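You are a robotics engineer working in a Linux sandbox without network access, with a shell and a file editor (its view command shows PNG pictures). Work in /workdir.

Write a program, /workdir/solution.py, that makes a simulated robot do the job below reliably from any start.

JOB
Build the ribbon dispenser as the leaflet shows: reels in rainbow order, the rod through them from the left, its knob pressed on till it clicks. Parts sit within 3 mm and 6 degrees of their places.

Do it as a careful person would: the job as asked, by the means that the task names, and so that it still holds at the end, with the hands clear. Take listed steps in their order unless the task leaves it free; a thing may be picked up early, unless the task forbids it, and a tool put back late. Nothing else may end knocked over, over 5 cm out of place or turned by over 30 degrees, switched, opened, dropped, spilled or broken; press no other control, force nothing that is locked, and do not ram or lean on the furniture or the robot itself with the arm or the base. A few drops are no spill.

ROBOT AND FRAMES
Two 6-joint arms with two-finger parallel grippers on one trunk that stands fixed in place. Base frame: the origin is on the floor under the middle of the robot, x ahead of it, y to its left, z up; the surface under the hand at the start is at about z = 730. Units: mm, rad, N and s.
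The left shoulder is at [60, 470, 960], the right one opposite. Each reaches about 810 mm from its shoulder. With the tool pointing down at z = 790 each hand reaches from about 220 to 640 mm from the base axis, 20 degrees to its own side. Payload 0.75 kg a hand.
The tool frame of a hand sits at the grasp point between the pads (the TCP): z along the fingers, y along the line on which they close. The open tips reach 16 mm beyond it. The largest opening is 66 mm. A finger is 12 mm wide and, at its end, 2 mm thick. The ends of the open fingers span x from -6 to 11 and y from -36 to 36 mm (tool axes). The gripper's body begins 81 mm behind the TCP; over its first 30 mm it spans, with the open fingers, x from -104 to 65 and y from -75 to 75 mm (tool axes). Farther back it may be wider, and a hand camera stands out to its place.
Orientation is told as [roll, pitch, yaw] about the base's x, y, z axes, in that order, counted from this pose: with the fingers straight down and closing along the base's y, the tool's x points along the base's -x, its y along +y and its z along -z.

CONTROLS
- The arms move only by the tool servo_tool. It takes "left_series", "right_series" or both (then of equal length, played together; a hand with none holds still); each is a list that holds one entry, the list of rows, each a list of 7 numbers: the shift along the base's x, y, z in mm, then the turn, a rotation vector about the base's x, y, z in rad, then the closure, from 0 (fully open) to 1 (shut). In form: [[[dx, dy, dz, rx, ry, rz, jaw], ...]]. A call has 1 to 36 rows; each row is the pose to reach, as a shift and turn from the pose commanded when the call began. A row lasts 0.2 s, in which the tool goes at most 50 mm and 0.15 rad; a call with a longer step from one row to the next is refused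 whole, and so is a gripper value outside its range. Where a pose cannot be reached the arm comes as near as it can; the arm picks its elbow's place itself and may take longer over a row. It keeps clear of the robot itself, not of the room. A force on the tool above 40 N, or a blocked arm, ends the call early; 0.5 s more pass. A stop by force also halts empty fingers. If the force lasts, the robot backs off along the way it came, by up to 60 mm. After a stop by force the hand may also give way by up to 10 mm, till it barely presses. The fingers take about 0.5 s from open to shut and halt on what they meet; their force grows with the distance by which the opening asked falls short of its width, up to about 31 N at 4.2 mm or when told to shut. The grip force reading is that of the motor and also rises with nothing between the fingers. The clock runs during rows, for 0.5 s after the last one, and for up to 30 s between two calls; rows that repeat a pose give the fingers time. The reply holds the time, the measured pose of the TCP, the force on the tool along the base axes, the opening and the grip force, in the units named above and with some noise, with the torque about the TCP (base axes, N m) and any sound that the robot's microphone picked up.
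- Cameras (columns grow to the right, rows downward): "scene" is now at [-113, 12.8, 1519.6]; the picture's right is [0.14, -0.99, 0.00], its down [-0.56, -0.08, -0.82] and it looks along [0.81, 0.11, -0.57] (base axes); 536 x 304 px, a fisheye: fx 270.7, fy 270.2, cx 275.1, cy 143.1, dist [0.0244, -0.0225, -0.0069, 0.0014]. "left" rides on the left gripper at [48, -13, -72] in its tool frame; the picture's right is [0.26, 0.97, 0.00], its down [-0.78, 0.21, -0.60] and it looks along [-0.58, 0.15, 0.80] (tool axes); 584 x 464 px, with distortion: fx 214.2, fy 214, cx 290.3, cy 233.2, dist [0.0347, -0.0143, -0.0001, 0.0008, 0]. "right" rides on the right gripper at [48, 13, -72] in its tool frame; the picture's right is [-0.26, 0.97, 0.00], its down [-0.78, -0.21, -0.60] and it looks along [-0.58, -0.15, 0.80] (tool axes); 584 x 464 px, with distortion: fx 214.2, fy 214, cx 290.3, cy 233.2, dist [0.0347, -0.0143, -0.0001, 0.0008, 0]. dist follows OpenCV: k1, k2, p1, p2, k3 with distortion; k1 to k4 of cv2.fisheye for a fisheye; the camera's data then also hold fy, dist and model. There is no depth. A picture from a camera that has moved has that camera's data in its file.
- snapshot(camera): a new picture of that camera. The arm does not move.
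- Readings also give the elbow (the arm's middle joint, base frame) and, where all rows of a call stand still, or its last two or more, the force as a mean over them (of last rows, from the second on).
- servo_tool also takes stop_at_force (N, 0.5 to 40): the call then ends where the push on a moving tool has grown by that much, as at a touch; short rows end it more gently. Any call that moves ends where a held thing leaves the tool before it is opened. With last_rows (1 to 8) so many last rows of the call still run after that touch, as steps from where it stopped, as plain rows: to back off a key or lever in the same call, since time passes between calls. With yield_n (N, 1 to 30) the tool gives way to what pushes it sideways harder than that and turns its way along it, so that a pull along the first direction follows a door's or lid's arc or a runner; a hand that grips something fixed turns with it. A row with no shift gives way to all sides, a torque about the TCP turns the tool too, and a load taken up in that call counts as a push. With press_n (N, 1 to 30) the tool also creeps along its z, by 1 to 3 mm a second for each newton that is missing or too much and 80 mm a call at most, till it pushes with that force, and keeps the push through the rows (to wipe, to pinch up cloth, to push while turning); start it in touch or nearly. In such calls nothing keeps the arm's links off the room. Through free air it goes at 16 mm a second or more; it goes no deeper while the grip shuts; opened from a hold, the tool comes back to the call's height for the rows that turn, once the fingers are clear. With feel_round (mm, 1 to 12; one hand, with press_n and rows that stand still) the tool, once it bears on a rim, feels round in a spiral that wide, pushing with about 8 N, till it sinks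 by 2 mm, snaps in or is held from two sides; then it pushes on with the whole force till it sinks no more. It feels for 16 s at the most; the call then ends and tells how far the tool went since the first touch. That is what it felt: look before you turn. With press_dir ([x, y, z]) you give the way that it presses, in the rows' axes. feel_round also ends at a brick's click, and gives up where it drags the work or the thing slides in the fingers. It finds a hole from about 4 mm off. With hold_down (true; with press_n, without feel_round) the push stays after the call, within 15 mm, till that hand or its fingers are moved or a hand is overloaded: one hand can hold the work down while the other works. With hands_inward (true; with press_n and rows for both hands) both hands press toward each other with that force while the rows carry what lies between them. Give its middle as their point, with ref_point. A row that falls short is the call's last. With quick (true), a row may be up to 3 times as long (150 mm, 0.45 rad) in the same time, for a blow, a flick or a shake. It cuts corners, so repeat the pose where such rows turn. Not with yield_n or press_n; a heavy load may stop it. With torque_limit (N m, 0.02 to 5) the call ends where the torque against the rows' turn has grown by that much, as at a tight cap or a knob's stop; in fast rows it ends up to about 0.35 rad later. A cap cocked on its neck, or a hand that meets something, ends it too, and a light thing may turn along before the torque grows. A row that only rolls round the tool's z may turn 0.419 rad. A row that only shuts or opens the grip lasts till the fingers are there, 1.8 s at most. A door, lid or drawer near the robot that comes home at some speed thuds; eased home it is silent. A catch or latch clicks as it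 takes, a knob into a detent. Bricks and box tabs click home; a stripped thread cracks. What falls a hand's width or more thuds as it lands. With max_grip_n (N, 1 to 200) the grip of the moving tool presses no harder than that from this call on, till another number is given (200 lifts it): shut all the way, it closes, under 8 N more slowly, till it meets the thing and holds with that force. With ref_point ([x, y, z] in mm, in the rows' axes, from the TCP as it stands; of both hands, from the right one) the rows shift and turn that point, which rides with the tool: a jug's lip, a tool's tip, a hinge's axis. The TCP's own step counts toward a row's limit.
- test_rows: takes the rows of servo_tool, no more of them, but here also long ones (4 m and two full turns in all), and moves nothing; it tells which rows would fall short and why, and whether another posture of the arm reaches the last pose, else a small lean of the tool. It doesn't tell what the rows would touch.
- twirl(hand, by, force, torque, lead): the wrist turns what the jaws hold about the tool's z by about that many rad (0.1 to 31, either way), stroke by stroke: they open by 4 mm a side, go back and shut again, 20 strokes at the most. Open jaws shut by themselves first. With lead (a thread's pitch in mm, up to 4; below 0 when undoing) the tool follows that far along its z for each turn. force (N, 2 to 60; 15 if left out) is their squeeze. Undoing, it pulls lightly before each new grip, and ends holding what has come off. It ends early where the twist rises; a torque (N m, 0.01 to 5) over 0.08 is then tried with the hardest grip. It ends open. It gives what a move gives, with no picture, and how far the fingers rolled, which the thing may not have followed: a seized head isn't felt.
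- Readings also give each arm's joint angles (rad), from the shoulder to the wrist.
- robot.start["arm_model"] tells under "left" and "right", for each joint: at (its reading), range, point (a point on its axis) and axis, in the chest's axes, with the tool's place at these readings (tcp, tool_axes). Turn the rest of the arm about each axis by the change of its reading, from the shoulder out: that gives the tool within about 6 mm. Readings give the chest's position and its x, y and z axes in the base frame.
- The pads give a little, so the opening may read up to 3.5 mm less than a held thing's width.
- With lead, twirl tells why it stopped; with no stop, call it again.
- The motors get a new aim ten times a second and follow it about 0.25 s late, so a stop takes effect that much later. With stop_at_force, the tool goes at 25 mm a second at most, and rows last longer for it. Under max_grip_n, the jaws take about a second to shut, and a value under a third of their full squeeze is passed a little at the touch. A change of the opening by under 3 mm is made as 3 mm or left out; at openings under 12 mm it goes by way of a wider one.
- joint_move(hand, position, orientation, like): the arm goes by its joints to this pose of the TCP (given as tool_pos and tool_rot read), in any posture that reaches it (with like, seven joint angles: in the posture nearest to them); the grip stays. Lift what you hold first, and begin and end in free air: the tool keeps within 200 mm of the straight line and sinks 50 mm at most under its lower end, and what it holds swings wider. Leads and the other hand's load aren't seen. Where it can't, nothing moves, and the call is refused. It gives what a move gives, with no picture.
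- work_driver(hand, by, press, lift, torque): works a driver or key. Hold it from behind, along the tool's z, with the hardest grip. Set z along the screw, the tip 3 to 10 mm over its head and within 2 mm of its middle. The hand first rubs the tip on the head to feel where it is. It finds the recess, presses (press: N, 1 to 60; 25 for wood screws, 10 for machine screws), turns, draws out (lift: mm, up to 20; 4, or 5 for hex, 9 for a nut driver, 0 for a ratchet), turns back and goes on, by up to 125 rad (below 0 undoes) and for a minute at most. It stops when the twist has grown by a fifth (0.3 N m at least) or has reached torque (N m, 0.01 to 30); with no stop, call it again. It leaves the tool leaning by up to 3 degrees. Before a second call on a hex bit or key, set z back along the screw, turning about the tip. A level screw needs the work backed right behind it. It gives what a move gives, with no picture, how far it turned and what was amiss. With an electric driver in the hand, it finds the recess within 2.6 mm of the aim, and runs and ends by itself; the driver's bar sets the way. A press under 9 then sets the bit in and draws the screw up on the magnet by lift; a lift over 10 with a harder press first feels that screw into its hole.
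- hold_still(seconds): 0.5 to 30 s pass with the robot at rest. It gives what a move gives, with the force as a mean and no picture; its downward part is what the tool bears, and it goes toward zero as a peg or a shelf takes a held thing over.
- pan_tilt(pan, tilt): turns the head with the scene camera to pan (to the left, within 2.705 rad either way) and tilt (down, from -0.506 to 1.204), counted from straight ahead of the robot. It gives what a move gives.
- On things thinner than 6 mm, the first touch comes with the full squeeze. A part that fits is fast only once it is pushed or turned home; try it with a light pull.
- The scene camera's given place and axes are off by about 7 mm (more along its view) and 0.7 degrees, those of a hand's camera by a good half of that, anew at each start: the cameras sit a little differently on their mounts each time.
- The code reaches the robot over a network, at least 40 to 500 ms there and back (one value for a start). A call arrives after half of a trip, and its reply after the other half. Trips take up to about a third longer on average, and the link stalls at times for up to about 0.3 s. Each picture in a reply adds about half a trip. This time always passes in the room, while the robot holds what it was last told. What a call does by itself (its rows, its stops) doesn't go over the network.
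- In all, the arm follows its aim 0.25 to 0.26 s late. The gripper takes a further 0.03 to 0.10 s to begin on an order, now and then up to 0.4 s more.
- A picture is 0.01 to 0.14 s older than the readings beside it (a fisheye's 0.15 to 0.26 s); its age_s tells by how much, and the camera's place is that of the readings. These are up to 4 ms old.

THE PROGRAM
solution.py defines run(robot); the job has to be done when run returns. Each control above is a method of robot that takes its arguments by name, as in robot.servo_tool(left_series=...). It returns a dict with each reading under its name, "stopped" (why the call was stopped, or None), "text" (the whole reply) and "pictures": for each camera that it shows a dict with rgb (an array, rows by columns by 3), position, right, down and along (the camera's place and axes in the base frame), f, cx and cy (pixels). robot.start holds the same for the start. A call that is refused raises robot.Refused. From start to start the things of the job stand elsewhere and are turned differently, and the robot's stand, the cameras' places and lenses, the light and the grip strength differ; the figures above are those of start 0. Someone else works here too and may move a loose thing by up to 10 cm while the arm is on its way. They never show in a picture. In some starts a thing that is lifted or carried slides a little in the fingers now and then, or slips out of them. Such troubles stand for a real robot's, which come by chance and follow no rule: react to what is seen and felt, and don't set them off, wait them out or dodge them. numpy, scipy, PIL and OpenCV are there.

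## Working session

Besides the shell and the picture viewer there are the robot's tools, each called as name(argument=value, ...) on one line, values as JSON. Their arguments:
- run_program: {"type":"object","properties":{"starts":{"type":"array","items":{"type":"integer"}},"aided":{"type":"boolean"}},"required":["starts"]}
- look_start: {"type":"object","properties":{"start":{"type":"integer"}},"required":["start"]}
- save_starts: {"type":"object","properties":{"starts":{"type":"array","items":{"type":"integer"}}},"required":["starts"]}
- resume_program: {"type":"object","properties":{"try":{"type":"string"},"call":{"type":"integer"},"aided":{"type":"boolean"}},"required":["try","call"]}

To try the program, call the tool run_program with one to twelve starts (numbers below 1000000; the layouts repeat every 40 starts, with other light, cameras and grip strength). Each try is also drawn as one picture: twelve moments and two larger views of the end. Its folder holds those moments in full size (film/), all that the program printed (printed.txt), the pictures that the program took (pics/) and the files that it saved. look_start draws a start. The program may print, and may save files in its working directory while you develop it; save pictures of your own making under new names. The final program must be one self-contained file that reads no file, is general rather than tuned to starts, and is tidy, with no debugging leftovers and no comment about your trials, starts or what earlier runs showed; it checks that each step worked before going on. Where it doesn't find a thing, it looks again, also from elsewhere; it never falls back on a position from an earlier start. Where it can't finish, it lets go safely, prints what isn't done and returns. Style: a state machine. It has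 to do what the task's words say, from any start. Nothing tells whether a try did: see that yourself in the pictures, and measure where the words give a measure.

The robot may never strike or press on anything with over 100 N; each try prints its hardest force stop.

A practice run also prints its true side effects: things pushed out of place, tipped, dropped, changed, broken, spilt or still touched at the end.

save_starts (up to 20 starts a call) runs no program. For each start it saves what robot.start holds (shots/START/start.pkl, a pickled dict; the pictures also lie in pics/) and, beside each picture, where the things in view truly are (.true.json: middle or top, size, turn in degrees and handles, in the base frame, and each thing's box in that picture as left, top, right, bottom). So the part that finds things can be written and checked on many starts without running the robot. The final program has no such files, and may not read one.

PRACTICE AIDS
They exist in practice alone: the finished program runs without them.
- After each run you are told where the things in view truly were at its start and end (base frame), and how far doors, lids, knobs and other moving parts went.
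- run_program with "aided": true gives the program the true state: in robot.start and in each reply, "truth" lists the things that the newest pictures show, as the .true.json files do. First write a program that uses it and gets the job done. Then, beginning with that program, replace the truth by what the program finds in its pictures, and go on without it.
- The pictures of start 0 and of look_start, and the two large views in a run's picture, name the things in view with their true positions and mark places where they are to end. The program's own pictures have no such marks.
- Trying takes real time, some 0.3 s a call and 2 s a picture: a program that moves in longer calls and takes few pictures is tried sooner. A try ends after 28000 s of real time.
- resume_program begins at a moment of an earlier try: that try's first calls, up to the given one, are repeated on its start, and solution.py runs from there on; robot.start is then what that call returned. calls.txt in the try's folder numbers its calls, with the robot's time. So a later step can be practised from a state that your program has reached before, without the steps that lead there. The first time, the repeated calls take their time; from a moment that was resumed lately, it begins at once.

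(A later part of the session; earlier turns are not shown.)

```bash
cd /workdir; sed -n 1,290p src/h_job.py
```

```text
# ---------------------------------------------------------------- the job

SURVEY_VIEWS = ((0.0, 0.6, 270), (1.3, 0.6, 210), (0.0, 1.0, 240), (-1.2, 0.5, 200), (-2.2, 0.35, 190), (0.3, 0.25, 200))
HEAD_POSES = ((0.0, 0.75), (0.3, 0.65), (-0.3, 0.65), (0.0, 1.0))
FRONT = np.array([-110.0, 0, 0])
REGRASP_COST = 1.5
MOST_SETBACKS, MOST_MISSES = 10, 3
KNOB_FORCES, STEADY_FORCE = (6, 11, 16, 21, 25, 29, 33, 37, 41), 16
CHEEK_SEAT = BASE_TOP - TAB_DEPTH


def camera_toward_robot(tool):
    """A preference for poses whose camera sees the work from the front."""
    return 0.5 * (1 + tool[0, 0])


def camera_at_left(tool):
    return 0.5 * (1 - tool[1, 0])


def offsets_round(step, way):
    """Shifts to try across a way: none at first, then a ring of them."""
    first = unit(np.cross(way, X))
    angles = np.array([0, 3, 1.5, 4.5, 0.75, 3.75, 2.25, 5.25]) * np.pi / 3
    ring = step * (np.outer(np.cos(angles), first) + np.outer(np.sin(angles), np.cross(way, first)))
    return np.vstack([np.zeros((2, 3)), ring])


class Task:
    """A line of the leaflet: a part, its place on the base, and the state that puts it there."""

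    def __init__(self, part, place, state, arms, grasps=None, **manner):
        self.part, self.place, self.state, self.arms = part, pose(place), state, arms
        self.grasps, self.manner = grasps or part.kind.grasps, {"preference": camera_toward_robot, **manner}
        self.done, self.setbacks, self.takes = False, 0, 0


class Job:
    """The state machine: each state does one thing, checks it, and returns the next state."""

    def __init__(self, robot):
        self.robot = robot
        self.bench = Bench(robot)
        self.head_poses = list(HEAD_POSES)
        self.scene = robot.start["pictures"]["scene"]
        self.tasks, self.inspected, self.misses = [], True, 0
        self.task = self.part = self.plan = self.arm = self.delivery = self.clear = None

    def run(self, state=None):
        state = state or self.find_kit
        while state:
            state = self.step(state)

    def step(self, state):
        try:
            return state()
        except (Interrupted, self.robot.Refused) as trouble:
            print(trouble)
            if state == self.finish:
                return self.report
            if self.task is None:
                return self.turn_head
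            self.task.setbacks += 1
            return self.recover if self.task.setbacks <= 2 * MOST_SETBACKS else self.finish

    # ------------------------------------------------------------ getting to know the table

    def find_kit(self):
        board, match = find_board(View(self.scene), self.bench.resting())
        if match < 0.45:
            return self.turn_head
        for arm in self.bench.arms:
            arm.place_board(board)
        return self.survey

    def turn_head(self):
        if not self.head_poses:
            print("the kit is not to be made out")
            return self.finish
        pan, tilt = self.head_poses.pop(0)
        self.robot.pan_tilt(pan=pan, tilt=tilt)
        self.robot.hold_still(seconds=0.5)
        self.scene = self.robot.snapshot(camera="scene")["pictures"]["scene"]
        return self.find_kit

    def survey(self):
        """Calibrates each arm with views of the kit, in which it also tells the reels apart and looks for the rail."""
        bench, views = self.bench, []
        for arm in (bench.right, bench.left):
            target = np.clip(carry(arm.root, (400, -arm.side * 290, 0)), (-70, -220, 0), (30, 260, 0))
            seen = []
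            for heading, tilt, distance in SURVEY_VIEWS:
                bench.travel(arm, bench.viewpoint(arm, target, distance, -arm.side * heading, tilt))
                seen += [view for view in [bench.look(arm)] if view.located]
            if len(seen) < 3:
                raise Interrupted(f"the {arm.name} camera does not make out the kit")
            views += seen
        bench.refine_base(views)
        bench.sort_reels(views)
        if not bench.spot(bench.rail, views):
            bench.search(bench.rail, FRONT)
        self.tasks = self.leaflet()
        return self.choose

    def leaflet(self):
        bench = self.bench
        cheeks = [Task(cheek, (0, side * CHEEK_Y, CHEEK_SEAT), self.seat_cheek, bench.arms, FACE_GRASPS)
                  for cheek, side in zip(bench.cheeks, SIGNS)]
        reels = [Task(reel, (0, (2.5 - i) * POCKET_PITCH, REEL_REST), self.lay_reel, bench.arms, heights=(0, 2, 4, 6, 8))
                 for i, reel in enumerate(bench.reels)]
        return cheeks + reels + [
            Task(bench.rod, (0, ROD_END, ROD_HEIGHT), self.thread_rod, [bench.left], preference=camera_at_left,
                 lead=np.outer(np.linspace(0, SHAFT_LENGTH + 13, 4), Y)),
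            Task(bench.knob, (0, -ROD_END, ROD_HEIGHT), self.offer_knob, [bench.right], END_GRASPS, preference=None),
            Task(bench.rail, (0, 0, CHEEK_SEAT + CHEEK_TOP + 5), self.fit_rail, bench.arms)]

    def choose(self):
        """Picks the leaflet's next line. The work so far is inspected before each new kind of part, and at the end."""
        task = next((task for task in self.tasks if not task.done), None)
        if not self.inspected and (task is None or task.part.kind is not self.part.kind):
            return self.inspect
        if task is None or max(task.setbacks, task.takes) > MOST_SETBACKS:
            return self.finish
        self.task, self.part = task, task.part
        return self.find if self.part.pose is None or task.setbacks else self.prepare

    def inspect(self):
        """Measures the parts that were placed. One that is off is done again, unless a later one locks it in."""
        bench = self.bench
        ends = (-85, 0, 85) if bench.right in bench.working else (85, 0, -85)
        views = list(bench.views([((0, y, 55), 170, 0, 0.5) for y in ends]))
        bench.refine_base(views)
        locked = [part for holder, parts in ((bench.rod, bench.cheeks + bench.reels), (bench.knob, [bench.rod]))
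                  if holder.pose is not None and bench.on_axis(holder, holder.pose) for part in parts]
        for task in self.tasks:
            if task.done and not self.seen_in_place(task, views) and task.part not in locked:
                task.done = False
                task.setbacks += 1
        self.inspected = True
        return self.choose

    def in_place(self, task):
        shift, angle = misfit(task.part, task.part.pose, self.bench.base @ task.place)
        return shift <= 2.5 and angle <= 5 and (task.part is not self.bench.knob or self.clicked())

    def seen_in_place(self, task, views):
        part = task.part
        part.pose = pose((self.bench.base @ task.place)[:3, 3], part.pose[:3, :3])
        there = self.bench.refit(part, views, (1.5, 1.5, 1.5), (2, 2, 2)) and self.in_place(task)
        if not there:
            print(f"the {part.name} is not seen to sit as it should")
        return there

    # ------------------------------------------------------------ fetching a part

    def find(self):
        """Searches for the part, beginning where it was last seen."""
        part = self.part
        likely = [frame for frame in [part.pose, self.bench.base @ self.task.place, *part.stands] if frame is not None]
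        if self.bench.search(part, FRONT if part.pose is None else part.middle(), likely):
            return self.prepare
        print(f"the {part.name} is nowhere to be seen")
        return self.finish

    def stations(self, places):
        obstacles = self.bench.obstacles(self.part)
        return [Station(self.part, place, obstacles, self.task.manner["preference"]) for place in places]

    def target(self):
        return Station(self.part, self.bench.base @ self.task.place, self.bench.obstacles(self.part), **self.task.manner)

    def route(self, source, rests):
        """The first carry on the cheapest way to the part's place, straight or by a rest, and the state that ends it."""
        task, target = self.task, self.target()
        plan, delivery = plan_carry(source, target, task.arms, task.grasps), task.state
        bound = plan.cost - REGRASP_COST
        for rest in rests if bound > 1 else []:
            second = plan_carry(rest, target, task.arms, task.grasps, bound)
            first = plan_carry(source, rest, self.bench.arms, self.part.kind.grasps, bound - second.cost)
            if first.arm is not None:
                plan, delivery, bound = first, self.set_down, first.cost + second.cost - 0.3
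        return plan, delivery

    def prepare(self):
        """Plans the next carry. A part that lies awkwardly is first laid down in a handier way."""
        bench, task, part = self.bench, self.task, self.part
        task.done = self.in_place(task)
        if task.done:
            return self.choose
        source, = self.stations([part.pose])
        rests = self.stations([] if bench.on_axis(part, part.pose) else bench.free_places(part))
        self.plan, self.delivery = self.route(source, rests)
        for rest in self.stations(bench.turned_places(part, part.pose) if self.plan.arm is None else []):
            first = plan_carry(source, rest, bench.arms, part.kind.grasps)
            if first.arm is not None and self.route(rest, rests)[0].arm is not None:
                self.plan, self.delivery = first, self.set_down
                break
        if self.plan.arm is None:
            raise Interrupted(f"no grasp is found for the {part.name}")
        self.arm, self.inspected, self.misses = self.plan.arm, False, 0
        task.takes += 1
        return self.take

    def take(self):
        """Shuts a hand on the part, after seeing it from above and again between the fingers."""
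        bench, arm, part, grasp = self.bench, self.arm, self.part, self.plan.grasp
        part.pose, arm.opening = self.plan.start, grasp.opening
        bench.travel(arm, part.pose @ grasp.pose @ pose(-50 * Z))
        if not bench.unmoved(part, bench.look(arm)):
            raise Interrupted(f"the {part.name} is not where it was")
        bench.reach(arm, part.pose @ grasp.pose, 1.5)
        if not bench.refit(part, [bench.look(arm)], (1, 1, 0.3)):
            raise Interrupted(f"the {part.name} is not between the fingers")
        arm.set_opening(0)
        if not -2.8 < arm.width - grasp.width < 1.5:
            raise Interrupted(f"the fingers missed the {part.name}")
        bench.note_grip(part, grasp, bench.look(arm, free=False))
        if bench.on_axis(part, part.pose):
            self.clear = shifted(arm.load(), 20 * arm.side * Y)
            return self.push_rod if part is bench.rod else self.centre_rod if self.clicked() else self.withdraw
        self.clear = shifted(arm.load(), 35 * Z)
        arm.move(arm.holding(self.clear), pace=8, free=False)
        return self.review_grip

    def review_grip(self):
        """Keeps to the plan if the part sits in the fingers as it was meant to; else finds where it can still go."""
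        bench, arm, part = self.bench, self.arm, self.part
        seen = bench.watch_grip(bench.look(arm))
        giving_up = not seen or self.misses >= MOST_MISSES or self.task.setbacks > MOST_SETBACKS
        if giving_up or self.plan.upset_by(part.grip):
            choices = [(self.task.state, self.target())] * (self.delivery != self.set_down and not giving_up)
            places = bench.free_places(part) + bench.turned_places(part, arm.load())
            grip = inverse(part.grip)
            for self.delivery, station in choices + [(self.set_down, rest) for rest in self.stations(places)]:
                end = station.best(station.options(arm, grip), grip, part.grasp)[1]
                if end is not None:
                    self.plan.end, self.plan.grip = end, part.grip
                    break
            else:
                print(f"no place is found to set the {part.name} down")
                return self.finish
        return self.delivery

    def approach(self, offset):
        """Carries the part to an offset from its end pose and looks again at it and the base; gives that pose."""
        bench, arm, base = self.bench, self.arm, self.bench.base
        self.clear = shifted(self.plan.end, offset)
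        bench.travel(arm, arm.holding(self.clear))
        view = bench.look(arm)
        if self.delivery != self.set_down:
            bench.refine_base([view])
            self.plan.end = bench.base @ inverse(base) @ self.plan.end
        self.confirm_grip(view)
        return self.plan.end

    def confirm_grip(self, view):
        seen = self.bench.watch_grip(view) or self.delivery == self.set_down
        if not seen or self.plan.upset_by(self.part.grip):
            raise Interrupted(f"the {self.part.name} has slid in the fingers")

    def release(self):
        bench, arm, part = self.bench, self.arm, self.part
        bench.unload()
        part.pose, part.grip, arm.held = self.plan.end, None, None
        arm.set_opening(part.grasp.opening)
        arm.move(arm.tool() @ pose(-50 * Z), pace=8, free=False)
        return self.check

    def check(self):
        """Sees whether the part has stayed where it was left."""
        bench, task, part = self.bench, self.task, self.part
        views = [bench.look(self.arm)]
        if self.delivery == self.set_down:
            if not bench.refit(part, views, (1.5, 1.5, 1.5), (2, 2, 2)):
                raise Interrupted(f"the {part.name} is not where it was set down")
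            return self.choose
        task.done = self.seen_in_place(task, views)
        if not task.done:
            raise Interrupted(f"the {part.name} has to be done again")
        return self.choose

    # ------------------------------------------------------------ putting each kind of part in its place

    def set_down(self):
        arm, end = self.arm, self.approach(25 * Z)
        self.bench.reach(arm, arm.holding(shifted(end, 4 * Z)), 1.5)
        self.bench.seen_load(arm)
        arm.press(end[:3, 3], (arm.holding(end), -Z, 4))
```

```bash
cd /workdir; sed -n 290,530p src/h_job.py; cat src/b_model.py
```

```text
        arm.press(end[:3, 3], (arm.holding(end), -Z, 4))
        return self.release

    def seat_cheek(self):
        """Dips a corner of the tab into the slot, slides it against two walls, and rights the cheek going down."""
        bench, arm, end = self.bench, self.arm, self.approach(30 * Z)
        sides = np.array([1, np.sign(end[1, 3]), 1])
        top = shifted(end, TAB_DEPTH * Z)
        corner = top[:3, 3] - sides * (18, 5, 0)

        def stage(shift, inward, backward, force=(0, 0, 0), rows=0):
            leaning = turned_about(top, corner, np.radians([inward * sides[1], -backward, 0]))
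            return arm.holding(shifted(leaning, sides * shift)), sides * force, rows

        arm.move(stage((3, 2, 5), 6, 6)[0], pace=5)
        bench.seen_load(arm)
        bench.reach(arm, stage((3, 2, 2.5), 6, 6)[0], 1.2, 4)
        arm.press(corner, stage((3, 2, -1), 6, 6, (0, 0, -1.5), 3), stage((3, -1, -1.5), 6, 6, (0, -3, -1.5), 5),
                  stage((3, 0, -3), 4, 6, (0, -1, -1), 3), stage((-1, 0, -3), 1, 6, (-1.5, 0, -1), 5),
                  stage((-1, 0, -6), 0, 3, (-1.5, 0, -2), 3), stage((0, 0, -TAB_DEPTH), 0, 0, (0, 0, -3), 5))
        if bench.seen_load(arm, free=False)[2, 3] > end[2, 3] + 2.5:
            raise Interrupted("the cheek has not gone into its slot")
        return self.release

    def lay_reel(self):
        bench, arm, end = self.bench, self.arm, self.approach(32 * Z)
        bench.reach(arm, arm.holding(pose(np.r_[end[:2, 3], REEL_REST + 16.5], end[:3, :3])), 1.0, 6)
        arm.move(arm.holding(end), pace=4, free=False)
        if bench.seen_load(arm, free=False)[2, 3] > max(end[2, 3], REEL_REST + 5) + 3:
            raise Interrupted(f"the {self.part.name} has not gone into its pocket")
        return self.release

    def threaded(self, depth, beside=0.0):
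        """The rod through the left bore, aimed at or beside the right one, its tip so far past the left cheek's face."""
        far, near = (carry(cheek.pose, BORE_HEIGHT * Z) for cheek in self.bench.cheeks)
        axis, axes = unit(near - far - beside), self.plan.end[:3, :3]
        return pose(near + (SHAFT_LENGTH + 5 - depth) * axis, turn(np.cross(axes[:, 1], axis)) @ axes)

    def depth(self):
        return self.threaded(0)[1, 3] - self.arm.load()[1, 3]

    def thread_rod(self):
        self.approach((SHAFT_LENGTH + 13) * Y)
        return self.push_rod

    def enter(self, aim, mouths, depth, in_sight=True):
        """Tries poses at an opening's mouth in turn, till a light push takes the held part in to a depth."""
        for mouth in mouths:
            for _ in range(4):
                short, beside = aim.go(shifted(mouth, -9 * aim.way), shifted(mouth, -3.5 * aim.way))
                if beside < 0.8:
                    break
            more = np.clip(short, 0, 4)
            if aim.go(shifted(mouth, (depth + more) * aim.way))[0] - more < 3:
                return
            aim.go(shifted(mouth, -9 * aim.way))
            view = self.bench.look(self.arm, free=in_sight)
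            if in_sight:
                self.confirm_grip(view)
        raise Interrupted(f"the {self.part.name} does not go in")

    def push_rod(self):
        """Finds the left bore with the tip, pushes the rod through the reels, and finds the right bore."""
        aim = Aim(self.arm, -Y, -SHAFT_LENGTH * Y)
        home = SHAFT_LENGTH + CHEEK_Y + 5.6 - ROD_END
        if self.depth() < 6:
            self.enter(aim, [shifted(self.threaded(0), shift) for shift in offsets_round(1.5, Y)], 10)
        for depth in np.linspace(25, 2 * CHEEK_Y - 15, 8):
            if depth > self.depth() and aim.go(self.threaded(depth))[0] > 6:
                raise Interrupted("the rod has met a reel")
        if self.depth() < 2 * CHEEK_Y + 6:
            self.enter(aim, [self.threaded(2 * CHEEK_Y, shift) for shift in offsets_round(2.2, Y)], 10, in_sight=False)
        for _ in range(3):
            more = home - self.depth()
            if abs(more) > 0.7 and aim.go(self.threaded(home + np.clip(more / 4, -2, 2)))[0] > 6:
                raise Interrupted("the rod has not gone through the right cheek")
        return self.release

    def measure_rod(self, view):
        """Fits the rod as it lies in the bores; tells whether it is seen."""
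        rod = self.bench.rod
        rod.pose = self.threaded(self.threaded(0)[1, 3] - rod.pose[1, 3])
        return self.bench.refit(rod, [view], (0.7, 2, 0.5), (0.2, 0.2, 0.3))

    def offer_knob(self):
        self.approach((0, -30, 28))
        return self.back_rod

    def back_rod(self):
        """Sets the left hand's shut fingertips behind the rod's head, where that is to end."""
        bench, arm, rod = self.bench, self.bench.left, self.bench.rod
        station = Station(rod, pose(carry(bench.base, (0, ROD_END, ROD_HEIGHT))), bench.obstacles(rod))
        plan = plan_carry(station, station, [arm], BACKING_POSES)
        if plan.arm is None:
            raise Interrupted("the rod's head cannot be reached")
        home, arm.opening = plan.end @ plan.grasp.pose, 0
        bench.travel(arm, shifted(home, 25 * Y))
        if not self.measure_rod(bench.look(arm)):
            raise Interrupted("the rod's head is not where it was")
        proud = max(rod.pose[1, 3] - plan.end[1, 3], 0)
        bench.reach(arm, shifted(home, (5 + proud) * Y), 1.0, 6)
        bench.look(arm)
        bench.reach(arm, home, 0.8, 3)
        rod.pose = shifted(rod.pose, -proud * Y)
        return self.set_knob

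    def set_knob(self):
        """Feels the knob onto the rod's tip."""
        bench, arm, axes = self.bench, self.arm, self.plan.end[:3, :3]
        self.clear = pose(carry(bench.rod.pose, -(SHAFT_LENGTH + 15) * Y), axes)
        bench.left.heard = bench.right.heard = ""
        bench.reach(arm, arm.holding(self.clear), 1.5, 6)
        view = bench.look(arm)
        self.confirm_grip(view)
        self.measure_rod(view)
        tip = pose(carry(bench.rod.pose, -SHAFT_LENGTH * Y), axes)
        self.enter(Aim(arm, Y, np.zeros(3)), [shifted(tip, shift) for shift in offsets_round(1.5, Y)], 8)
        return self.press_knob

    def press_knob(self):
        """Both hands push along the rod, harder each time, till the knob clicks.

        What the arms cannot keep up is given as a short push on top of a steady one."""
        bench = self.bench
        homes = {arm: arm.tool() for arm in bench.arms}
        for force in KNOB_FORCES:
            given = {arm: (arm.tool() - home)[1, 3] for arm, home in homes.items()}
            if self.clicked() or given[bench.right] - given[bench.left] > 9:
                break
            steady = min(force, STEADY_FORCE)
            stages = ((steady, 4), (force, 1), (force, 1), (steady, 1))
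            with contextlib.suppress(Halted):
                drive({arm: arm.pressing(arm.tool()[:3, 3], [
                    (shifted(home, given[arm] * Y), push * np.array([0, -arm.side, -0.08]), rows) for push, rows in stages])
                    for arm, home in homes.items()})
        bench.unload()
        if not self.clicked():
            raise Interrupted("the knob has not clicked")
        return self.centre_rod

    def clicked(self):
        return any(sound in arm.heard for sound in ("snap", "click") for arm in self.bench.arms)

    def centre_rod(self):
        """Takes the left hand away and, by the knob, shifts the rod to the middle of its play."""
        bench, arm = self.bench, self.arm
        if bench.left in bench.working:
            bench.left.move(shifted(bench.left.tool(), 20 * Y), pace=6, free=False)
            bench.park(bench.left)
        bench.seen_load(arm, free=False)
        start = arm.tool()
        for _ in range(4):
            more = self.plan.end[1, 3] - arm.load()[1, 3]
            if abs(more) > 0.7:
                arm.move(shifted(start, ((arm.tool() - start)[1, 3] + more) * Y), pace=3, free=False)
                bench.unload()
        bench.rod.pose = shifted(bench.rod.pose, (arm.load()[1, 3] + 2 * ROD_END - bench.rod.pose[1, 3]) * Y)
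        return self.release

    def fit_rail(self):
        """Lowers the rail onto the pegs, one end a little ahead of the other, and presses it level."""
        bench, arm = self.bench, self.arm
        end = self.approach(25 * Z)
        bench.reach(arm, arm.holding(shifted(end, 18 * Z)), 1.5, 6)
        view = bench.look(arm)
        bench.watch_grip(view)
        for cheek in bench.cheeks:
            bench.refit(cheek, [view], (0.3, 0.3, 0.1), (0.3, 0.2, 0.2))
        first, second = sorted((carry(cheek.pose, PEG_TIP * Z) for cheek in bench.cheeks),
                               key=lambda peg: -peg @ arm.tool()[:3, 0])
        way = unit((second - first) * [1, 1, 0])
        axes = turn(np.cross(end[:3, 1] * np.sign(end[:3, 1] @ way), way)) @ end[:3, :3]
        beside = offsets_round(1.0, Z)[self.task.setbacks % 10]

        def over(share, height):
            """The tilted rail with its lower hole so high over the first peg, and shifted by a share toward the second."""
            middle = first + CHEEK_Y * way + share * (second - first - 2 * CHEEK_Y * way) * [1, 1, 0] + beside
            return pose(middle + (7 + height) * Z, turn(2 / CHEEK_Y * np.cross(way, Z)) @ axes)

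        aim = Aim(arm, -Z, CHEEK_Y * Y, -CHEEK_Y * Y)
        for _ in range(5):
            if aim.go(over(0.3, 10), over(0.3, 4))[1] < 0.7:
                break
        aim.go(over(0.3, -1), over(0.7, -3), over(0.7, -8))
        arm.press(end[:3, 3], (arm.holding(pose(np.r_[over(0.5, 0)[:2, 3], end[2, 3]], axes)), -3 * Z, 5))
        shift, angle = misfit(bench.rail, bench.seen_load(arm, free=False), end)
        if shift > 2.5 or angle > 2:
            raise Interrupted("the rail has not gone onto both pegs")
        return self.release

    # ------------------------------------------------------------ trouble, and the end

    def recover(self):
        """Backs the empty hands out, and goes on according to whether the part is still held."""
        bench = self.bench
        for arm in bench.working:
            if arm.held is not None and not arm.grips():
                arm.held.pose, arm.held.grip, arm.held = arm.load(), None, None
        bench.unload()
        for arm in bench.working:
            if arm.held is None and bench.room(arm, arm.angles) < 20:
                if arm.opening > 0 or arm is self.arm:
                    arm.set_opening(max(arm.opening, min(arm.width + 14, FULL_OPENING)))
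                arm.move(arm.tool() @ pose(-40 * Z), pace=8, free=False)
        if self.part.grip is not None:
            return self.centre_rod if self.part is bench.knob and self.clicked() else self.withdraw
        return self.choose if self.task.done or self.task.setbacks > MOST_SETBACKS else self.find

    def withdraw(self):
        """Draws the held part back the way it went in."""
        bench, arm, part = self.bench, self.arm, self.part
        self.misses += 1
        if part is bench.rod and bench.on_axis(part, arm.load()):
            aim = Aim(arm, Y, -SHAFT_LENGTH * Y)
            for depth in np.linspace(self.depth(), -16, int(self.depth() / 20) + 3)[1:]:
                aim.go(self.threaded(depth))
        else:
            arm.move(arm.holding(self.clear), pace=6, free=False)
        return self.review_grip

    def finish(self):
        """Lets go of what is still held and puts the hands away."""
        for arm in list(self.bench.working):
            if arm.held is not None:
                arm.held.grip, arm.held = None, None
                arm.set_opening(min(arm.width + 14, FULL_OPENING))
                arm.move(arm.tool() @ pose(-40 * Z), pace=8, free=False)
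            self.bench.park(arm)
        return self.report

    def report(self):
        missing = [task.part.name for task in self.tasks if not task.done] if self.tasks else ["the whole dispenser"]
        print("not done: " + ", ".join(missing) if missing else "the dispenser is built")


def run(robot):
    Job(robot).run()


# ---------------------------------------------------------------- the kit, as convex pieces

COLOURS = {
    "mat": (112, 112, 116), "walnut": (135, 92, 72), "maple": (215, 178, 125), "brass": (185, 140, 55),
    "label": (235, 210, 160), "white": (225, 218, 210), "hollow": (45, 32, 26), "bore": (120, 114, 108),
    "red": (200, 45, 50), "orange": (230, 120, 40), "yellow": (225, 190, 55), "green": (65, 150, 70),
    "blue": (55, 105, 190), "purple": (130, 65, 165), "black": (25, 24, 24),
}
RAINBOW = ("red", "orange", "yellow", "green", "blue", "purple")
TABLE_HEIGHT = 730.0
MAT = (-190, 130, -340, 380)
GRID_PITCH = 20
BASE_TOP = 16.0
CHEEK_Y = 76.5
TAB_DEPTH = 12.0
CHEEK_TOP = 74.0
PEG_TIP = 83.0
BORE_HEIGHT = 39.4
ROD_HEIGHT = BASE_TOP - TAB_DEPTH + BORE_HEIGHT
SHAFT_LENGTH, HEAD_LENGTH = 176.0, 18.0
KNOB_LENGTH, KNOB_DEPTH = 19.0, 9.8
ROD_END = (SHAFT_LENGTH - KNOB_DEPTH) / 2
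REEL_REST = 43.5
POCKET_PITCH = 22.5


class Piece:
    """A convex solid of one colour: its bounding planes and sample points along its edges."""

    def __init__(self, points, colour, step=2.0, traced=True):
        self.colour = colour
        hull = ConvexHull(np.asarray(points, float))
        corners, faces = hull.points, hull.equations
        self.corners = corners[hull.vertices]
        self.planes = faces[np.unique(np.round(faces, 4) + 0.0, axis=0, return_index=True)[1]]
        self.middle = (corners.min(0) + corners.max(0)) / 2
        self.radius = np.linalg.norm(corners - self.middle, axis=1).max()
        samples = [np.empty((0, 12))]
        for i, k in np.ndindex(hull.neighbors.shape if traced else (0, 0)):
            j = hull.neighbors[i, k]
            if j < i or faces[i, :3] @ faces[j, :3] > 0.9999:
                continue
            a, b = corners[np.delete(hull.simplices[i], k)]
            length = np.linalg.norm(b - a)
            if length > 0.5:
                count = max(1, round(length / step))
                spots = a + (np.arange(count)[:, None] + 0.5) / count * (b - a)
                rest = np.r_[(b - a) / length, faces[i, :3], faces[j, :3]]
                samples.append(np.c_[spots, np.tile(rest, (count, 1))])
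        self.edges = np.vstack(samples)


def block(x, y, z, colour, **options):
    return Piece(list(itertools.product(x, y, z)), colour, **options)


def prism(outline, axis, ends, colour, **options):
    return Piece([np.insert(np.array(p, float), axis, e) for p in outline for e in ends], colour, **options)


def lathe(profile, axis, colour, centre=(0, 0), sides=24):
    """A solid of revolution from (place along the axis, radius) pairs."""
    angles = np.arange(sides) * 2 * np.pi / sides
    ring = np.c_[np.cos(angles), np.sin(angles)] * (1 + 3.3 / sides ** 2)
    return Piece([np.insert(centre + r * p, axis, e) for e, r in profile for p in ring], colour)


def arc(u, v, radius, quarter):
    angles = (quarter + np.linspace(0, 1, 5)) * np.pi / 2
    return list(np.c_[u + radius * np.cos(angles), v + radius * np.sin(angles)])


def rounded(half_u, half_v, radius):
    u, v = half_u - radius, half_v - radius
    return arc(u, v, radius, 0) + arc(-u, v, radius, 1) + arc(-u, -v, radius, 2) + arc(u, -v, radius, 3)


def disc(half_length, radius, axis, colour, centre=(0, 0), sides=20):
    return lathe([(-half_length, radius), (half_length, radius)], axis, colour, centre, sides)


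class Shape:
    """A rigid set of pieces."""

    def __init__(self, pieces):
        self.pieces = pieces
        self.edges = np.vstack([p.edges for p in pieces])
        self.middles = np.array([p.middle for p in pieces])
        self.radii = np.array([p.radius for p in pieces])
        self.corners = np.vstack([p.corners for p in pieces])
        self.lows = np.array([p.corners.min(0) for p in pieces])
        self.highs = np.array([p.corners.max(0) for p in pieces])
        self.colours = np.array([COLOURS[p.colour] for p in pieces], float)


REEL_STANDS = [(x, y) for x in (-25, 75) for y in (-180, -240, -300)]
CHEEK_STANDS = [(75, 230), (75, 310)]
ROD_STAND = (-96, 346, 17)
KNOB_STAND = (-130, -230.6, 11)
SIGNS = (-1, 1)


def board_shape():
    pieces = [block(MAT[:2], MAT[2:], (-6, 0), "mat", step=5)]
    for a, b in itertools.product(SIGNS, SIGNS):
        pieces.append(block((a * 24.5, a * 50.5), (b * 95.5, b * 103.5), (0, 7.8), "maple"))
        pieces.append(block((a * 42.5, a * 50.5), (b * 77.5, b * 95.5), (0, 7.8), "maple"))
        for x, y in CHEEK_STANDS:
            pieces.append(block((x + a * 14, x + a * 24), (y + b * 5.6, y + b * 11.6), (0, 10), "maple"))
    for a in SIGNS:
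        for y in (200, 300):
            x = ROD_STAND[0]
            pieces.append(block((x + a * 6, x + a * 12.3), (y - 5, y + 5), (0, 17), "maple"))
        x, y = KNOB_STAND[0], KNOB_STAND[1] - 9.5
        pieces.append(block((x + a * 8.5, x + a * 12.5), (y - 12, y + 12), (0, 2.8), "maple"))
        for x, y in REEL_STANDS:
            wedge = [(x + a * u, z) for u, z in ((9, 0), (25.5, 0), (25.5, 13), (21.5, 13))]
            pieces.append(prism(wedge, 1, (y - 13, y + 13), "maple"))
            pieces.append(block((x - 11, x + 11), (y + a * 10.2, y + a * 13), (0, 12), "maple"))
    return Shape(pieces)


def base_shape():
    pieces = [prism(rounded(42, 95, 7), 2, (0, BASE_TOP), "walnut"),
              block((-39, -30), (-30, 30), (BASE_TOP, 16.7), "label")]
    for a in SIGNS:
        pieces.append(block((-18.4, 18.4), (a * 71.1, a * 81.9), (15.9, BASE_TOP + 0.02), "hollow"))
        wedge = [(a * x, z) for x, z in ((12, 16), (25.4, 16), (25.4, 29), (21.3, 29), (12, 18))]
        pieces.append(prism(wedge, 1, (-69, 69), "walnut"))
    for y in (np.arange(7) - 3) * POCKET_PITCH:
        fin = [(y - 1.5, 16), (y + 1.5, 16), (y - 1.5, 30), (y + 1.5, 30), (y - 0.3, 32), (y + 0.3, 32)]
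        pieces.append(prism(fin, 0, (-17, 17), "walnut", traced=False))
    return Shape(pieces)


def cheek_shape():
    """Origin in the middle of the tab's end."""
    top = CHEEK_TOP - 6
    outline = [(-27, TAB_DEPTH), (27, TAB_DEPTH)] + arc(21, top, 6, 0) + arc(-21, top, 6, 1)
    return Shape([prism(outline, 1, (-5, 5), "maple"),
                  block((-18, 18), (-5, 5), (0, TAB_DEPTH), "maple"),
                  lathe([(CHEEK_TOP, 3), (PEG_TIP - 1.2, 3), (PEG_TIP, 2)], 2, "brass", sides=16),
                  disc(5.02, 5.6, 1, "hollow", (0, BORE_HEIGHT), 16)])


def reel_shape(colour):
    flanges = [lathe([(a * 7.5, 25), (a * 9, 25)], 1, "white", sides=48) for a in SIGNS]
    return Shape(flanges + [disc(7.5, 23.8, 1, colour, sides=36), disc(9.02, 22, 1, colour, sides=36),
                            disc(9.04, 13, 1, "white"), disc(9.06, 8.3, 1, "bore")])


def rod_shape():
    """Origin under the head; the shaft runs along -y."""
    shaft = [(0, 5), (1.5 - SHAFT_LENGTH, 5), (-SHAFT_LENGTH, 3.8)]
    return Shape([lathe(shaft, 1, "maple"), lathe([(0, 9), (2, 11), (14, 11), (HEAD_LENGTH, 7)], 1, "walnut")])


def knob_shape():
    """Origin in the mouth of its hole, which faces +y."""
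    return Shape([lathe([(0, 8), (-3, 11), (-15, 11), (-KNOB_LENGTH, 7)], 1, "white"),
                  lathe([(0.02, 5.2), (-1, 5.2)], 1, "bore", sides=16)])


def rail_shape():
    holes = [disc(5.02, 3.4, 2, "hollow", (0, a * CHEEK_Y), 16) for a in SIGNS]
    return Shape([prism(rounded(11, 88, 5), 2, (-5, 5), "walnut")] + holes)


def finger_shape(side):
    """One finger in the tool's axes, with its tip's inner face at y = 0."""
    sections = [(16.3, -2.2, 7.8, 0, 2.5), (-38, -21.5, 20, 5, 18), (-52, -25.5, 22, 6, 25), (-60, -22, 20, 6.5, 25)]
    blade = [(x, side * y, z) for z, *r in sections for x in r[:2] for y in r[2:]]
    return Shape([Piece(blade, "black", traced=False),
                  block((-20, 18), (side * 6.5, side * 25), (-82, -60), "black", traced=False)])


BOARD, BASE, CHEEK, ROD, KNOB, RAIL = (board_shape(), base_shape(), cheek_shape(), rod_shape(),
                                       knob_shape(), rail_shape())
FIXTURES = Shape(BOARD.pieces[1:])
REELS = {colour: reel_shape(colour) for colour in RAINBOW}
FINGERS = {side: finger_shape(side) for side in SIGNS}
```

```bash
cd /workdir; cat src/c_vision.py
```

```text
# ---------------------------------------------------------------- seeing

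CREASE = 0.87
OUTLINE_DOUBT = 0.3


def cast(eye, rays, bodies):
    """First hit of unit rays on (shape, pose) bodies: its distance, body, colour and normal."""
    reach = np.full(len(rays), np.inf)
    which = np.full(len(rays), -1)
    colour = np.zeros((len(rays), 3))
    normal = np.zeros((len(rays), 3))
    for number, (shape, frame) in enumerate(bodies):
        origin, local = carry(inverse(frame), eye), rays @ frame[:3, :3]
        offsets = shape.middles - origin
        along = offsets @ local.T
        beyond = ((offsets ** 2).sum(1) - shape.radii ** 2)[:, None]
        close = (beyond < 0) | ((along > 0) & (along ** 2 > beyond))
        for i in np.flatnonzero(close.any(1)):
            planes, chosen = shape.pieces[i].planes, np.flatnonzero(close[i])
            slope = local[chosen] @ planes[:, :3].T + 1e-12
            cross = -(planes[:, :3] @ origin + planes[:, 3]) / slope
            entries = np.where(slope < 0, cross, -np.inf)
            face, entry = entries.argmax(1), entries.max(1)
            hit = (entry < np.where(slope > 0, cross, np.inf).min(1)) & (entry > 0) & (entry < reach[chosen])
            chosen = chosen[hit]
            reach[chosen], which[chosen], colour[chosen] = entry[hit], number, shape.colours[i]
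            normal[chosen] = planes[face[hit], :3] @ frame[:3, :3].T
    return reach, which, colour, normal


def tint(rgb):
    """Hue and saturation as a vector that does not depend on brightness."""
    logs = np.log(np.maximum(rgb, 0) + 8.0)
    return logs - logs.mean(-1, keepdims=True)


class View:
    """A picture with its lens. Image points are those of an ideal pinhole camera, counted from its axis."""

    def __init__(self, picture):
        self.rgb = np.asarray(picture["rgb"], np.float32)
        self.f = picture["f"]
        self.scale = np.array([picture["f"], picture["fy"]])
        self.centre = np.array([picture["cx"], picture["cy"]])
        self.dist = np.asarray(picture["dist"], float)
        self.fisheye = picture["model"] == "fisheye"
        axes = nearest_rotation(np.c_[picture["right"], picture["down"], picture["along"]])
        self.given = pose(picture["position"], axes)
        self.pose = self.covariance = self.located = self.neutral = self.light = None
        self.arm = self.angles = self.tool = self.fingers = None

    def pixels(self, points):
        flat, k = points / self.f, self.dist
        x, y = flat[..., 0], flat[..., 1]
        r2 = x * x + y * y
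        if self.fisheye:
            r = np.sqrt(r2) + 1e-9
            t = np.arctan(r)
            bent = flat * (t * (1 + k[0] * t ** 2 + k[1] * t ** 4 + k[2] * t ** 6 + k[3] * t ** 8) / r)[..., None]
        else:
            capped = np.minimum(r2, 3.6)
            gain = 1 + k[0] * capped + k[1] * capped ** 2 + k[4] * capped ** 3
            bent = np.stack([x * gain + 2 * k[2] * x * y + k[3] * (r2 + 2 * x * x),
                             y * gain + k[2] * (r2 + 2 * y * y) + 2 * k[3] * x * y], -1)
        return bent * self.scale + self.centre

    def project(self, points):
        """Image points and depths of points in the board frame."""
        local = (points - self.pose[:3, 3]) @ self.pose[:3, :3]
        return self.f * local[..., :2] / np.maximum(local[..., 2:], 1e-3), local[..., 2]

    def rays(self, points):
        return unit(np.c_[points, np.full(len(points), self.f)]) @ self.pose[:3, :3].T

    def shows(self, points, depth, margin=5):
        pixels = self.pixels(np.clip(points, -2000, 2000))
        inside = (pixels > margin) & (pixels < np.array(self.rgb.shape[1::-1]) - 1 - margin)
        return inside.all(-1) & (depth > 8)

    def sample(self, points):
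        pixels = self.pixels(points).astype(np.float32)
        grid = pixels.reshape(len(points), -1, 2)
        found = cv2.remap(self.rgb, grid, None, cv2.INTER_LINEAR, borderMode=cv2.BORDER_REPLICATE)
        return found.reshape(*pixels.shape[:-1], 3)

    def across(self, points, tangents):
        """Image points, image normals and depths of samples on edges."""
        spots, depth = self.project(points)
        way = unit(self.project(points + 0.05 * tangents)[0] - spots)
        return spots, np.c_[-way[:, 1], way[:, 0]], depth

    def profiles(self, spots, normals, reach, length):
        """Colours along each normal in half pixels, averaged along the edge."""
        offsets = np.arange(-reach, reach + 0.1, 0.5)
        ways = np.c_[normals[:, 1], -normals[:, 0]]
        along = np.linspace(-length, length, 2 * round(length) + 1)
        points = (spots[:, None, None] + offsets[:, None, None] * normals[:, None, None]
                  + along[:, None] * ways[:, None, None])
        return offsets, self.sample(points).mean(2)

    def pull(self, points, normals):
        """How far each image point moves along its normal per mm that its point moves."""
        spots, depth = self.project(points)
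        local = np.c_[self.f * normals, -(spots * normals).sum(1)] / np.maximum(depth, 1)[:, None]
        return local @ self.pose[:3, :3].T


def peaks(offsets, response, floor):
    """Local maxima of each row: their places to a fraction of a pixel, and their heights."""
    a, b, c = response[:, :-2], response[:, 1:-1], response[:, 2:]
    found = (b > a) & (b >= c) & (b > floor)
    places = offsets[1:-1] + 0.25 * (a - c) / np.minimum(a - 2 * b + c, -1e-9) * found
    return places, b * found


class Traces:
    """Samples on the model's lines in one view, each with the lines in the picture that it may match.

    Outward is +1 or -1 where a sample's normal leaves or enters its body's outline."""

    def __init__(self, points, spots, normals, places, merits, trust=0.0, outward=0):
        order = np.argsort(-merits * np.exp(-(places / max(np.abs(places).max(initial=1), 1)) ** 2), axis=1)[:, :4]
        self.points, self.normals, self.trust = points, normals, trust
        self.outward = np.broadcast_to(outward, len(points))
        self.places = np.take_along_axis(places, order, 1) + (spots * normals).sum(1)[:, None]
        self.merits = np.take_along_axis(merits, order, 1)

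    def match(self, view, points, width):
        """Each sample's way to its best line in pixels, and the weight of that match."""
        gaps = self.places - (view.project(points)[0] * self.normals).sum(1)[:, None]
        weights = self.merits / (1 + (gaps / width) ** 2) ** 2
        best = weights.argmax(1)[:, None]
        return np.take_along_axis(gaps, best, 1)[:, 0], np.take_along_axis(weights, best, 1)[:, 0]


def no_traces():
    return Traces(np.empty((0, 3)), np.empty((0, 2)), np.empty((0, 2)), np.empty((0, 4)), np.empty((0, 4)))


def thinned(spots, normals, cell):
    """Indices of one sample per image cell and direction."""
    heading = np.round(np.arctan2(normals[:, 1], normals[:, 0]) * 4 / np.pi) % 4
    keys = np.c_[np.floor(spots / cell), heading] @ [8192, 4, 1]
    return np.unique(keys, return_index=True)[1]


def edge_traces(view, traced, bodies, reach, cell=3.0):
    """Traces of the visible edges of the bodies with the given indices."""
    eye, rows = view.pose[:3, 3], []
    for number in traced:
        shape, frame = bodies[number]
        edges = shape.edges
        sight = unit(carry(inverse(frame), eye) - edges[:, :3])
        first, second = (sight * edges[:, 6:9]).sum(1), (sight * edges[:, 9:]).sum(1)
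        sharp = (edges[:, 6:9] * edges[:, 9:]).sum(1) < CREASE
        keep = ((first * second < 0) | (sharp & (first > 0))) & (np.abs((sight * edges[:, 3:6]).sum(1)) < 0.96)
        rows.append(np.c_[carry(frame, edges[keep, :3]), edges[keep, 3:6] @ frame[:3, :3].T])
    rows = np.vstack(rows)
    spots, normals, depth = view.across(rows[:, :3], rows[:, 3:])
    keep = view.shows(spots, depth)
    points, spots, normals = rows[keep, :3], spots[keep], normals[keep]
    distance = np.linalg.norm(points - eye, axis=1)
    keep = cast(eye, view.rays(spots), bodies)[0] > distance - 1.5
    keep = np.flatnonzero(keep)[thinned(spots[keep], normals[keep], cell)]
    if len(keep) == 0:
        return no_traces()
    points, spots, normals, distance = points[keep], spots[keep], normals[keep], distance[keep]

    steps = np.array([-3.2, -1.0, 1.0, 3.2])
    beside = (spots[:, None] + steps[:, None] * normals[:, None]).reshape(-1, 2)
    far, which, colour, facing = (a.reshape(len(spots), 4, -1) for a in cast(eye, view.rays(beside), bodies))
    finger = (colour == COLOURS["black"]).all(2) & (far[..., 0] < distance[:, None] + 3)
    unknown = np.isinf(far[:, 1:3, 0]).any(1)
    shade = colour * (0.75 + 0.25 * facing[..., 2:])
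    hue = np.where(unknown[:, None], 0, tint(colour[:, 2]) - tint(colour[:, 1]))
    light = np.where(unknown, 0, np.log((shade[:, 2].sum(1) + 1) / (shade[:, 1].sum(1) + 1)))
    distinct = (colour[:, 1] != colour[:, 2]).any(1)
    crease = (facing[:, 1] * facing[:, 2]).sum(1) < CREASE
    crowded = (colour[:, 0] != colour[:, 1]).any(1) | (colour[:, 2] != colour[:, 3]).any(1)
    trust = np.where(distinct, 1.0, 0.4 * crease) * np.where(crowded, 0.35, 1.0) * ~finger.any(1)
    keep = trust > 0
    if not keep.any():
        return no_traces()
    points, spots, normals, hue, light, trust = (a[keep] for a in (points, spots, normals, hue, light, trust))
    outward = np.isin(which[keep, 1:3, 0], traced) @ [1, -1]

    offsets, colours = view.profiles(spots, normals, reach + 3, 1.5)
    slope = 2 * gaussian_filter1d(colours, 1.6, axis=1, order=1, mode="nearest")
    relative = (slope / (colours + 8))[:, 1:-1]
    places, heights = peaks(offsets, np.linalg.norm(slope, axis=2), 1.5)
    strength = np.linalg.norm(relative, axis=2)
    merits = (heights > 0) * (np.abs(places) <= reach) * strength ** 2 / (strength ** 2 + 0.07 ** 2)
    hue_size = np.linalg.norm(hue, axis=1)[:, None]
    hue_seen = (relative * unit(hue)[:, None]).sum(2) / (hue_size * 0.06 + 1e-9)
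    merits *= np.where(hue_size > 0.2, np.clip(hue_seen, 0.05, 1), 1)
    merits *= np.where((np.abs(light) > 0.55)[:, None] & (relative.sum(2) * light[:, None] < 0), 0.25, 1)
    return Traces(points, spots, normals, places, merits * trust[:, None], trust.sum(), outward)


def grid_samples():
    xs, ys = (np.arange(low + GRID_PITCH, high - 1, GRID_PITCH) for low, high in (MAT[:2], MAT[2:]))
    parts = (0.28 * GRID_PITCH, 0.5 * GRID_PITCH, 0.72 * GRID_PITCH)
    along_y = [(x, y + d, 0, *Y) for x in xs for y in ys[:-1] for d in parts]
    return np.array(along_y + [(x + d, y, 0, *X) for x in xs[:-1] for y in ys for d in parts])


GRID = grid_samples()


def grid_traces(view, bodies, reach):
    """Traces of the thin lines on the mat."""
    points, tangents = GRID[:, :3], GRID[:, 3:]
    spots, normals, depth = view.across(points, tangents)
    pitch = np.abs((view.pull(points, normals) * np.cross(tangents, Z)).sum(1)) * GRID_PITCH
    keep = np.flatnonzero(view.shows(spots, depth, 8) & (pitch > 9))
    keep = keep[thinned(spots[keep], normals[keep], 6)]
    beside = (spots[keep, None] + np.array([-4, 4])[:, None] * normals[keep, None]).reshape(-1, 2)
    colour = cast(view.pose[:3, 3], view.rays(beside), bodies)[2].reshape(-1, 2, 3)
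    keep = keep[(colour == COLOURS["mat"]).all((1, 2))]
    if len(keep) == 0:
        return no_traces()
    offsets, colours = view.profiles(spots[keep], normals[keep], reach + 5, 3.5)
    grey = np.log(colours.mean(2) + 8)
    places, heights = peaks(offsets, -4 * gaussian_filter1d(grey, 2.6, axis=1, order=2, mode="nearest"), 0.002)
    smooth = gaussian_filter1d(grey, 1.5, axis=1, mode="nearest")
    even = np.abs(np.roll(smooth, 7, 1) - np.roll(smooth, -7, 1))[:, 1:-1] < 0.1
    within = np.abs(places) <= np.minimum(reach, pitch[keep, None] / 2)
    merits = even * within * heights ** 2 / (heights ** 2 + 0.008 ** 2)
    return Traces(points[keep], spots[keep], normals[keep], places, merits)


def solve(frame, prior, covariance, terms, reach, rounds=4):
    """Robust least squares for one pose; terms(frame, width) gives the rows, gaps and weights of the matches.

    The rows' last column allows for outlines that all look a little wider or narrower than they are."""
    stiffness = block_diag(np.linalg.inv(covariance), OUTLINE_DOUBT ** -2)
    for width in np.geomspace(max(0.45 * reach, 0.7), max(0.2 * reach, 0.7), rounds):
        rows, gaps, weights = terms(frame, width)
        weights = weights / (1.3 * width) ** 2
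        information = rows.T @ (rows * weights[:, None]) + stiffness
        change = np.linalg.solve(information, rows.T @ (gaps * weights) + stiffness[:, :6] @ difference(prior, frame))
        frame = nudged(frame, change[:6])
    return frame, np.linalg.inv(information)[:6, :6]


def fit_camera(view, bodies, prior, covariance, reaches, start=None):
    """Sets the view's pose from the mat's lines and the first two bodies, the board and the base.

    Returns the score of the matches, and the share of the edges that match plus that of the mat's lines."""
    view.pose = prior if start is None else start
    for reach in reaches:
        sets = [edge_traces(view, [0, 1], bodies, reach, 3.0 if reach < 5 else 6.0)]
        if reach < 10:
            sets.append(grid_traces(view, bodies, reach))

        def terms(frame, width):
            view.pose = frame
            parts = []
            for traces in sets:
                pull = -view.pull(traces.points, traces.normals)
                rows = np.c_[pull, np.cross(traces.points - frame[:3, 3], pull), traces.outward]
                parts.append((rows, *traces.match(view, traces.points, width)))
            return [np.concatenate(column) for column in zip(*parts)]

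        view.pose, view.covariance = solve(view.pose, prior, covariance, terms, reach)
    matched = [traces.match(view, traces.points, 1.0)[1].sum() for traces in sets]
    return sum(matched), matched[0] / (sets[0].trust + 5) + matched[1] / (len(sets[1].points) + 20)


def fit_body(shape, sights, prior, covariance, reaches, start=None):
    """Pose of a shape from (view, other bodies, carrier pose) sights, in the frame of its carrier.

    Returns the pose, its covariance, and the score and share of matches."""
    frame = prior if start is None else start
    for reach in reaches:
        sets = []
        for view, bodies, carrier in sights:
            traces = edge_traces(view, [0], [(shape, carrier @ frame)] + bodies, reach, 2.0)
            sets.append((view, carrier, traces, carry(inverse(carrier @ frame), traces.points)))

        def terms(frame, width):
            parts = []
            for view, carrier, traces, local in sets:
                points = carry(carrier @ frame, local)
                pull = view.pull(points, traces.normals) @ carrier[:3, :3]
                rows = np.c_[pull, np.cross(local @ frame[:3, :3].T, pull), traces.outward]
                parts.append((rows, *traces.match(view, points, width)))
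            return [np.concatenate(column) for column in zip(*parts)]

        frame, result = solve(frame, prior, covariance, terms, reach)
    score = terms(frame, 1.0)[2].sum()
    return frame, result, score, score / (sum(traces.trust for _, _, traces, _ in sets) + 3)
```

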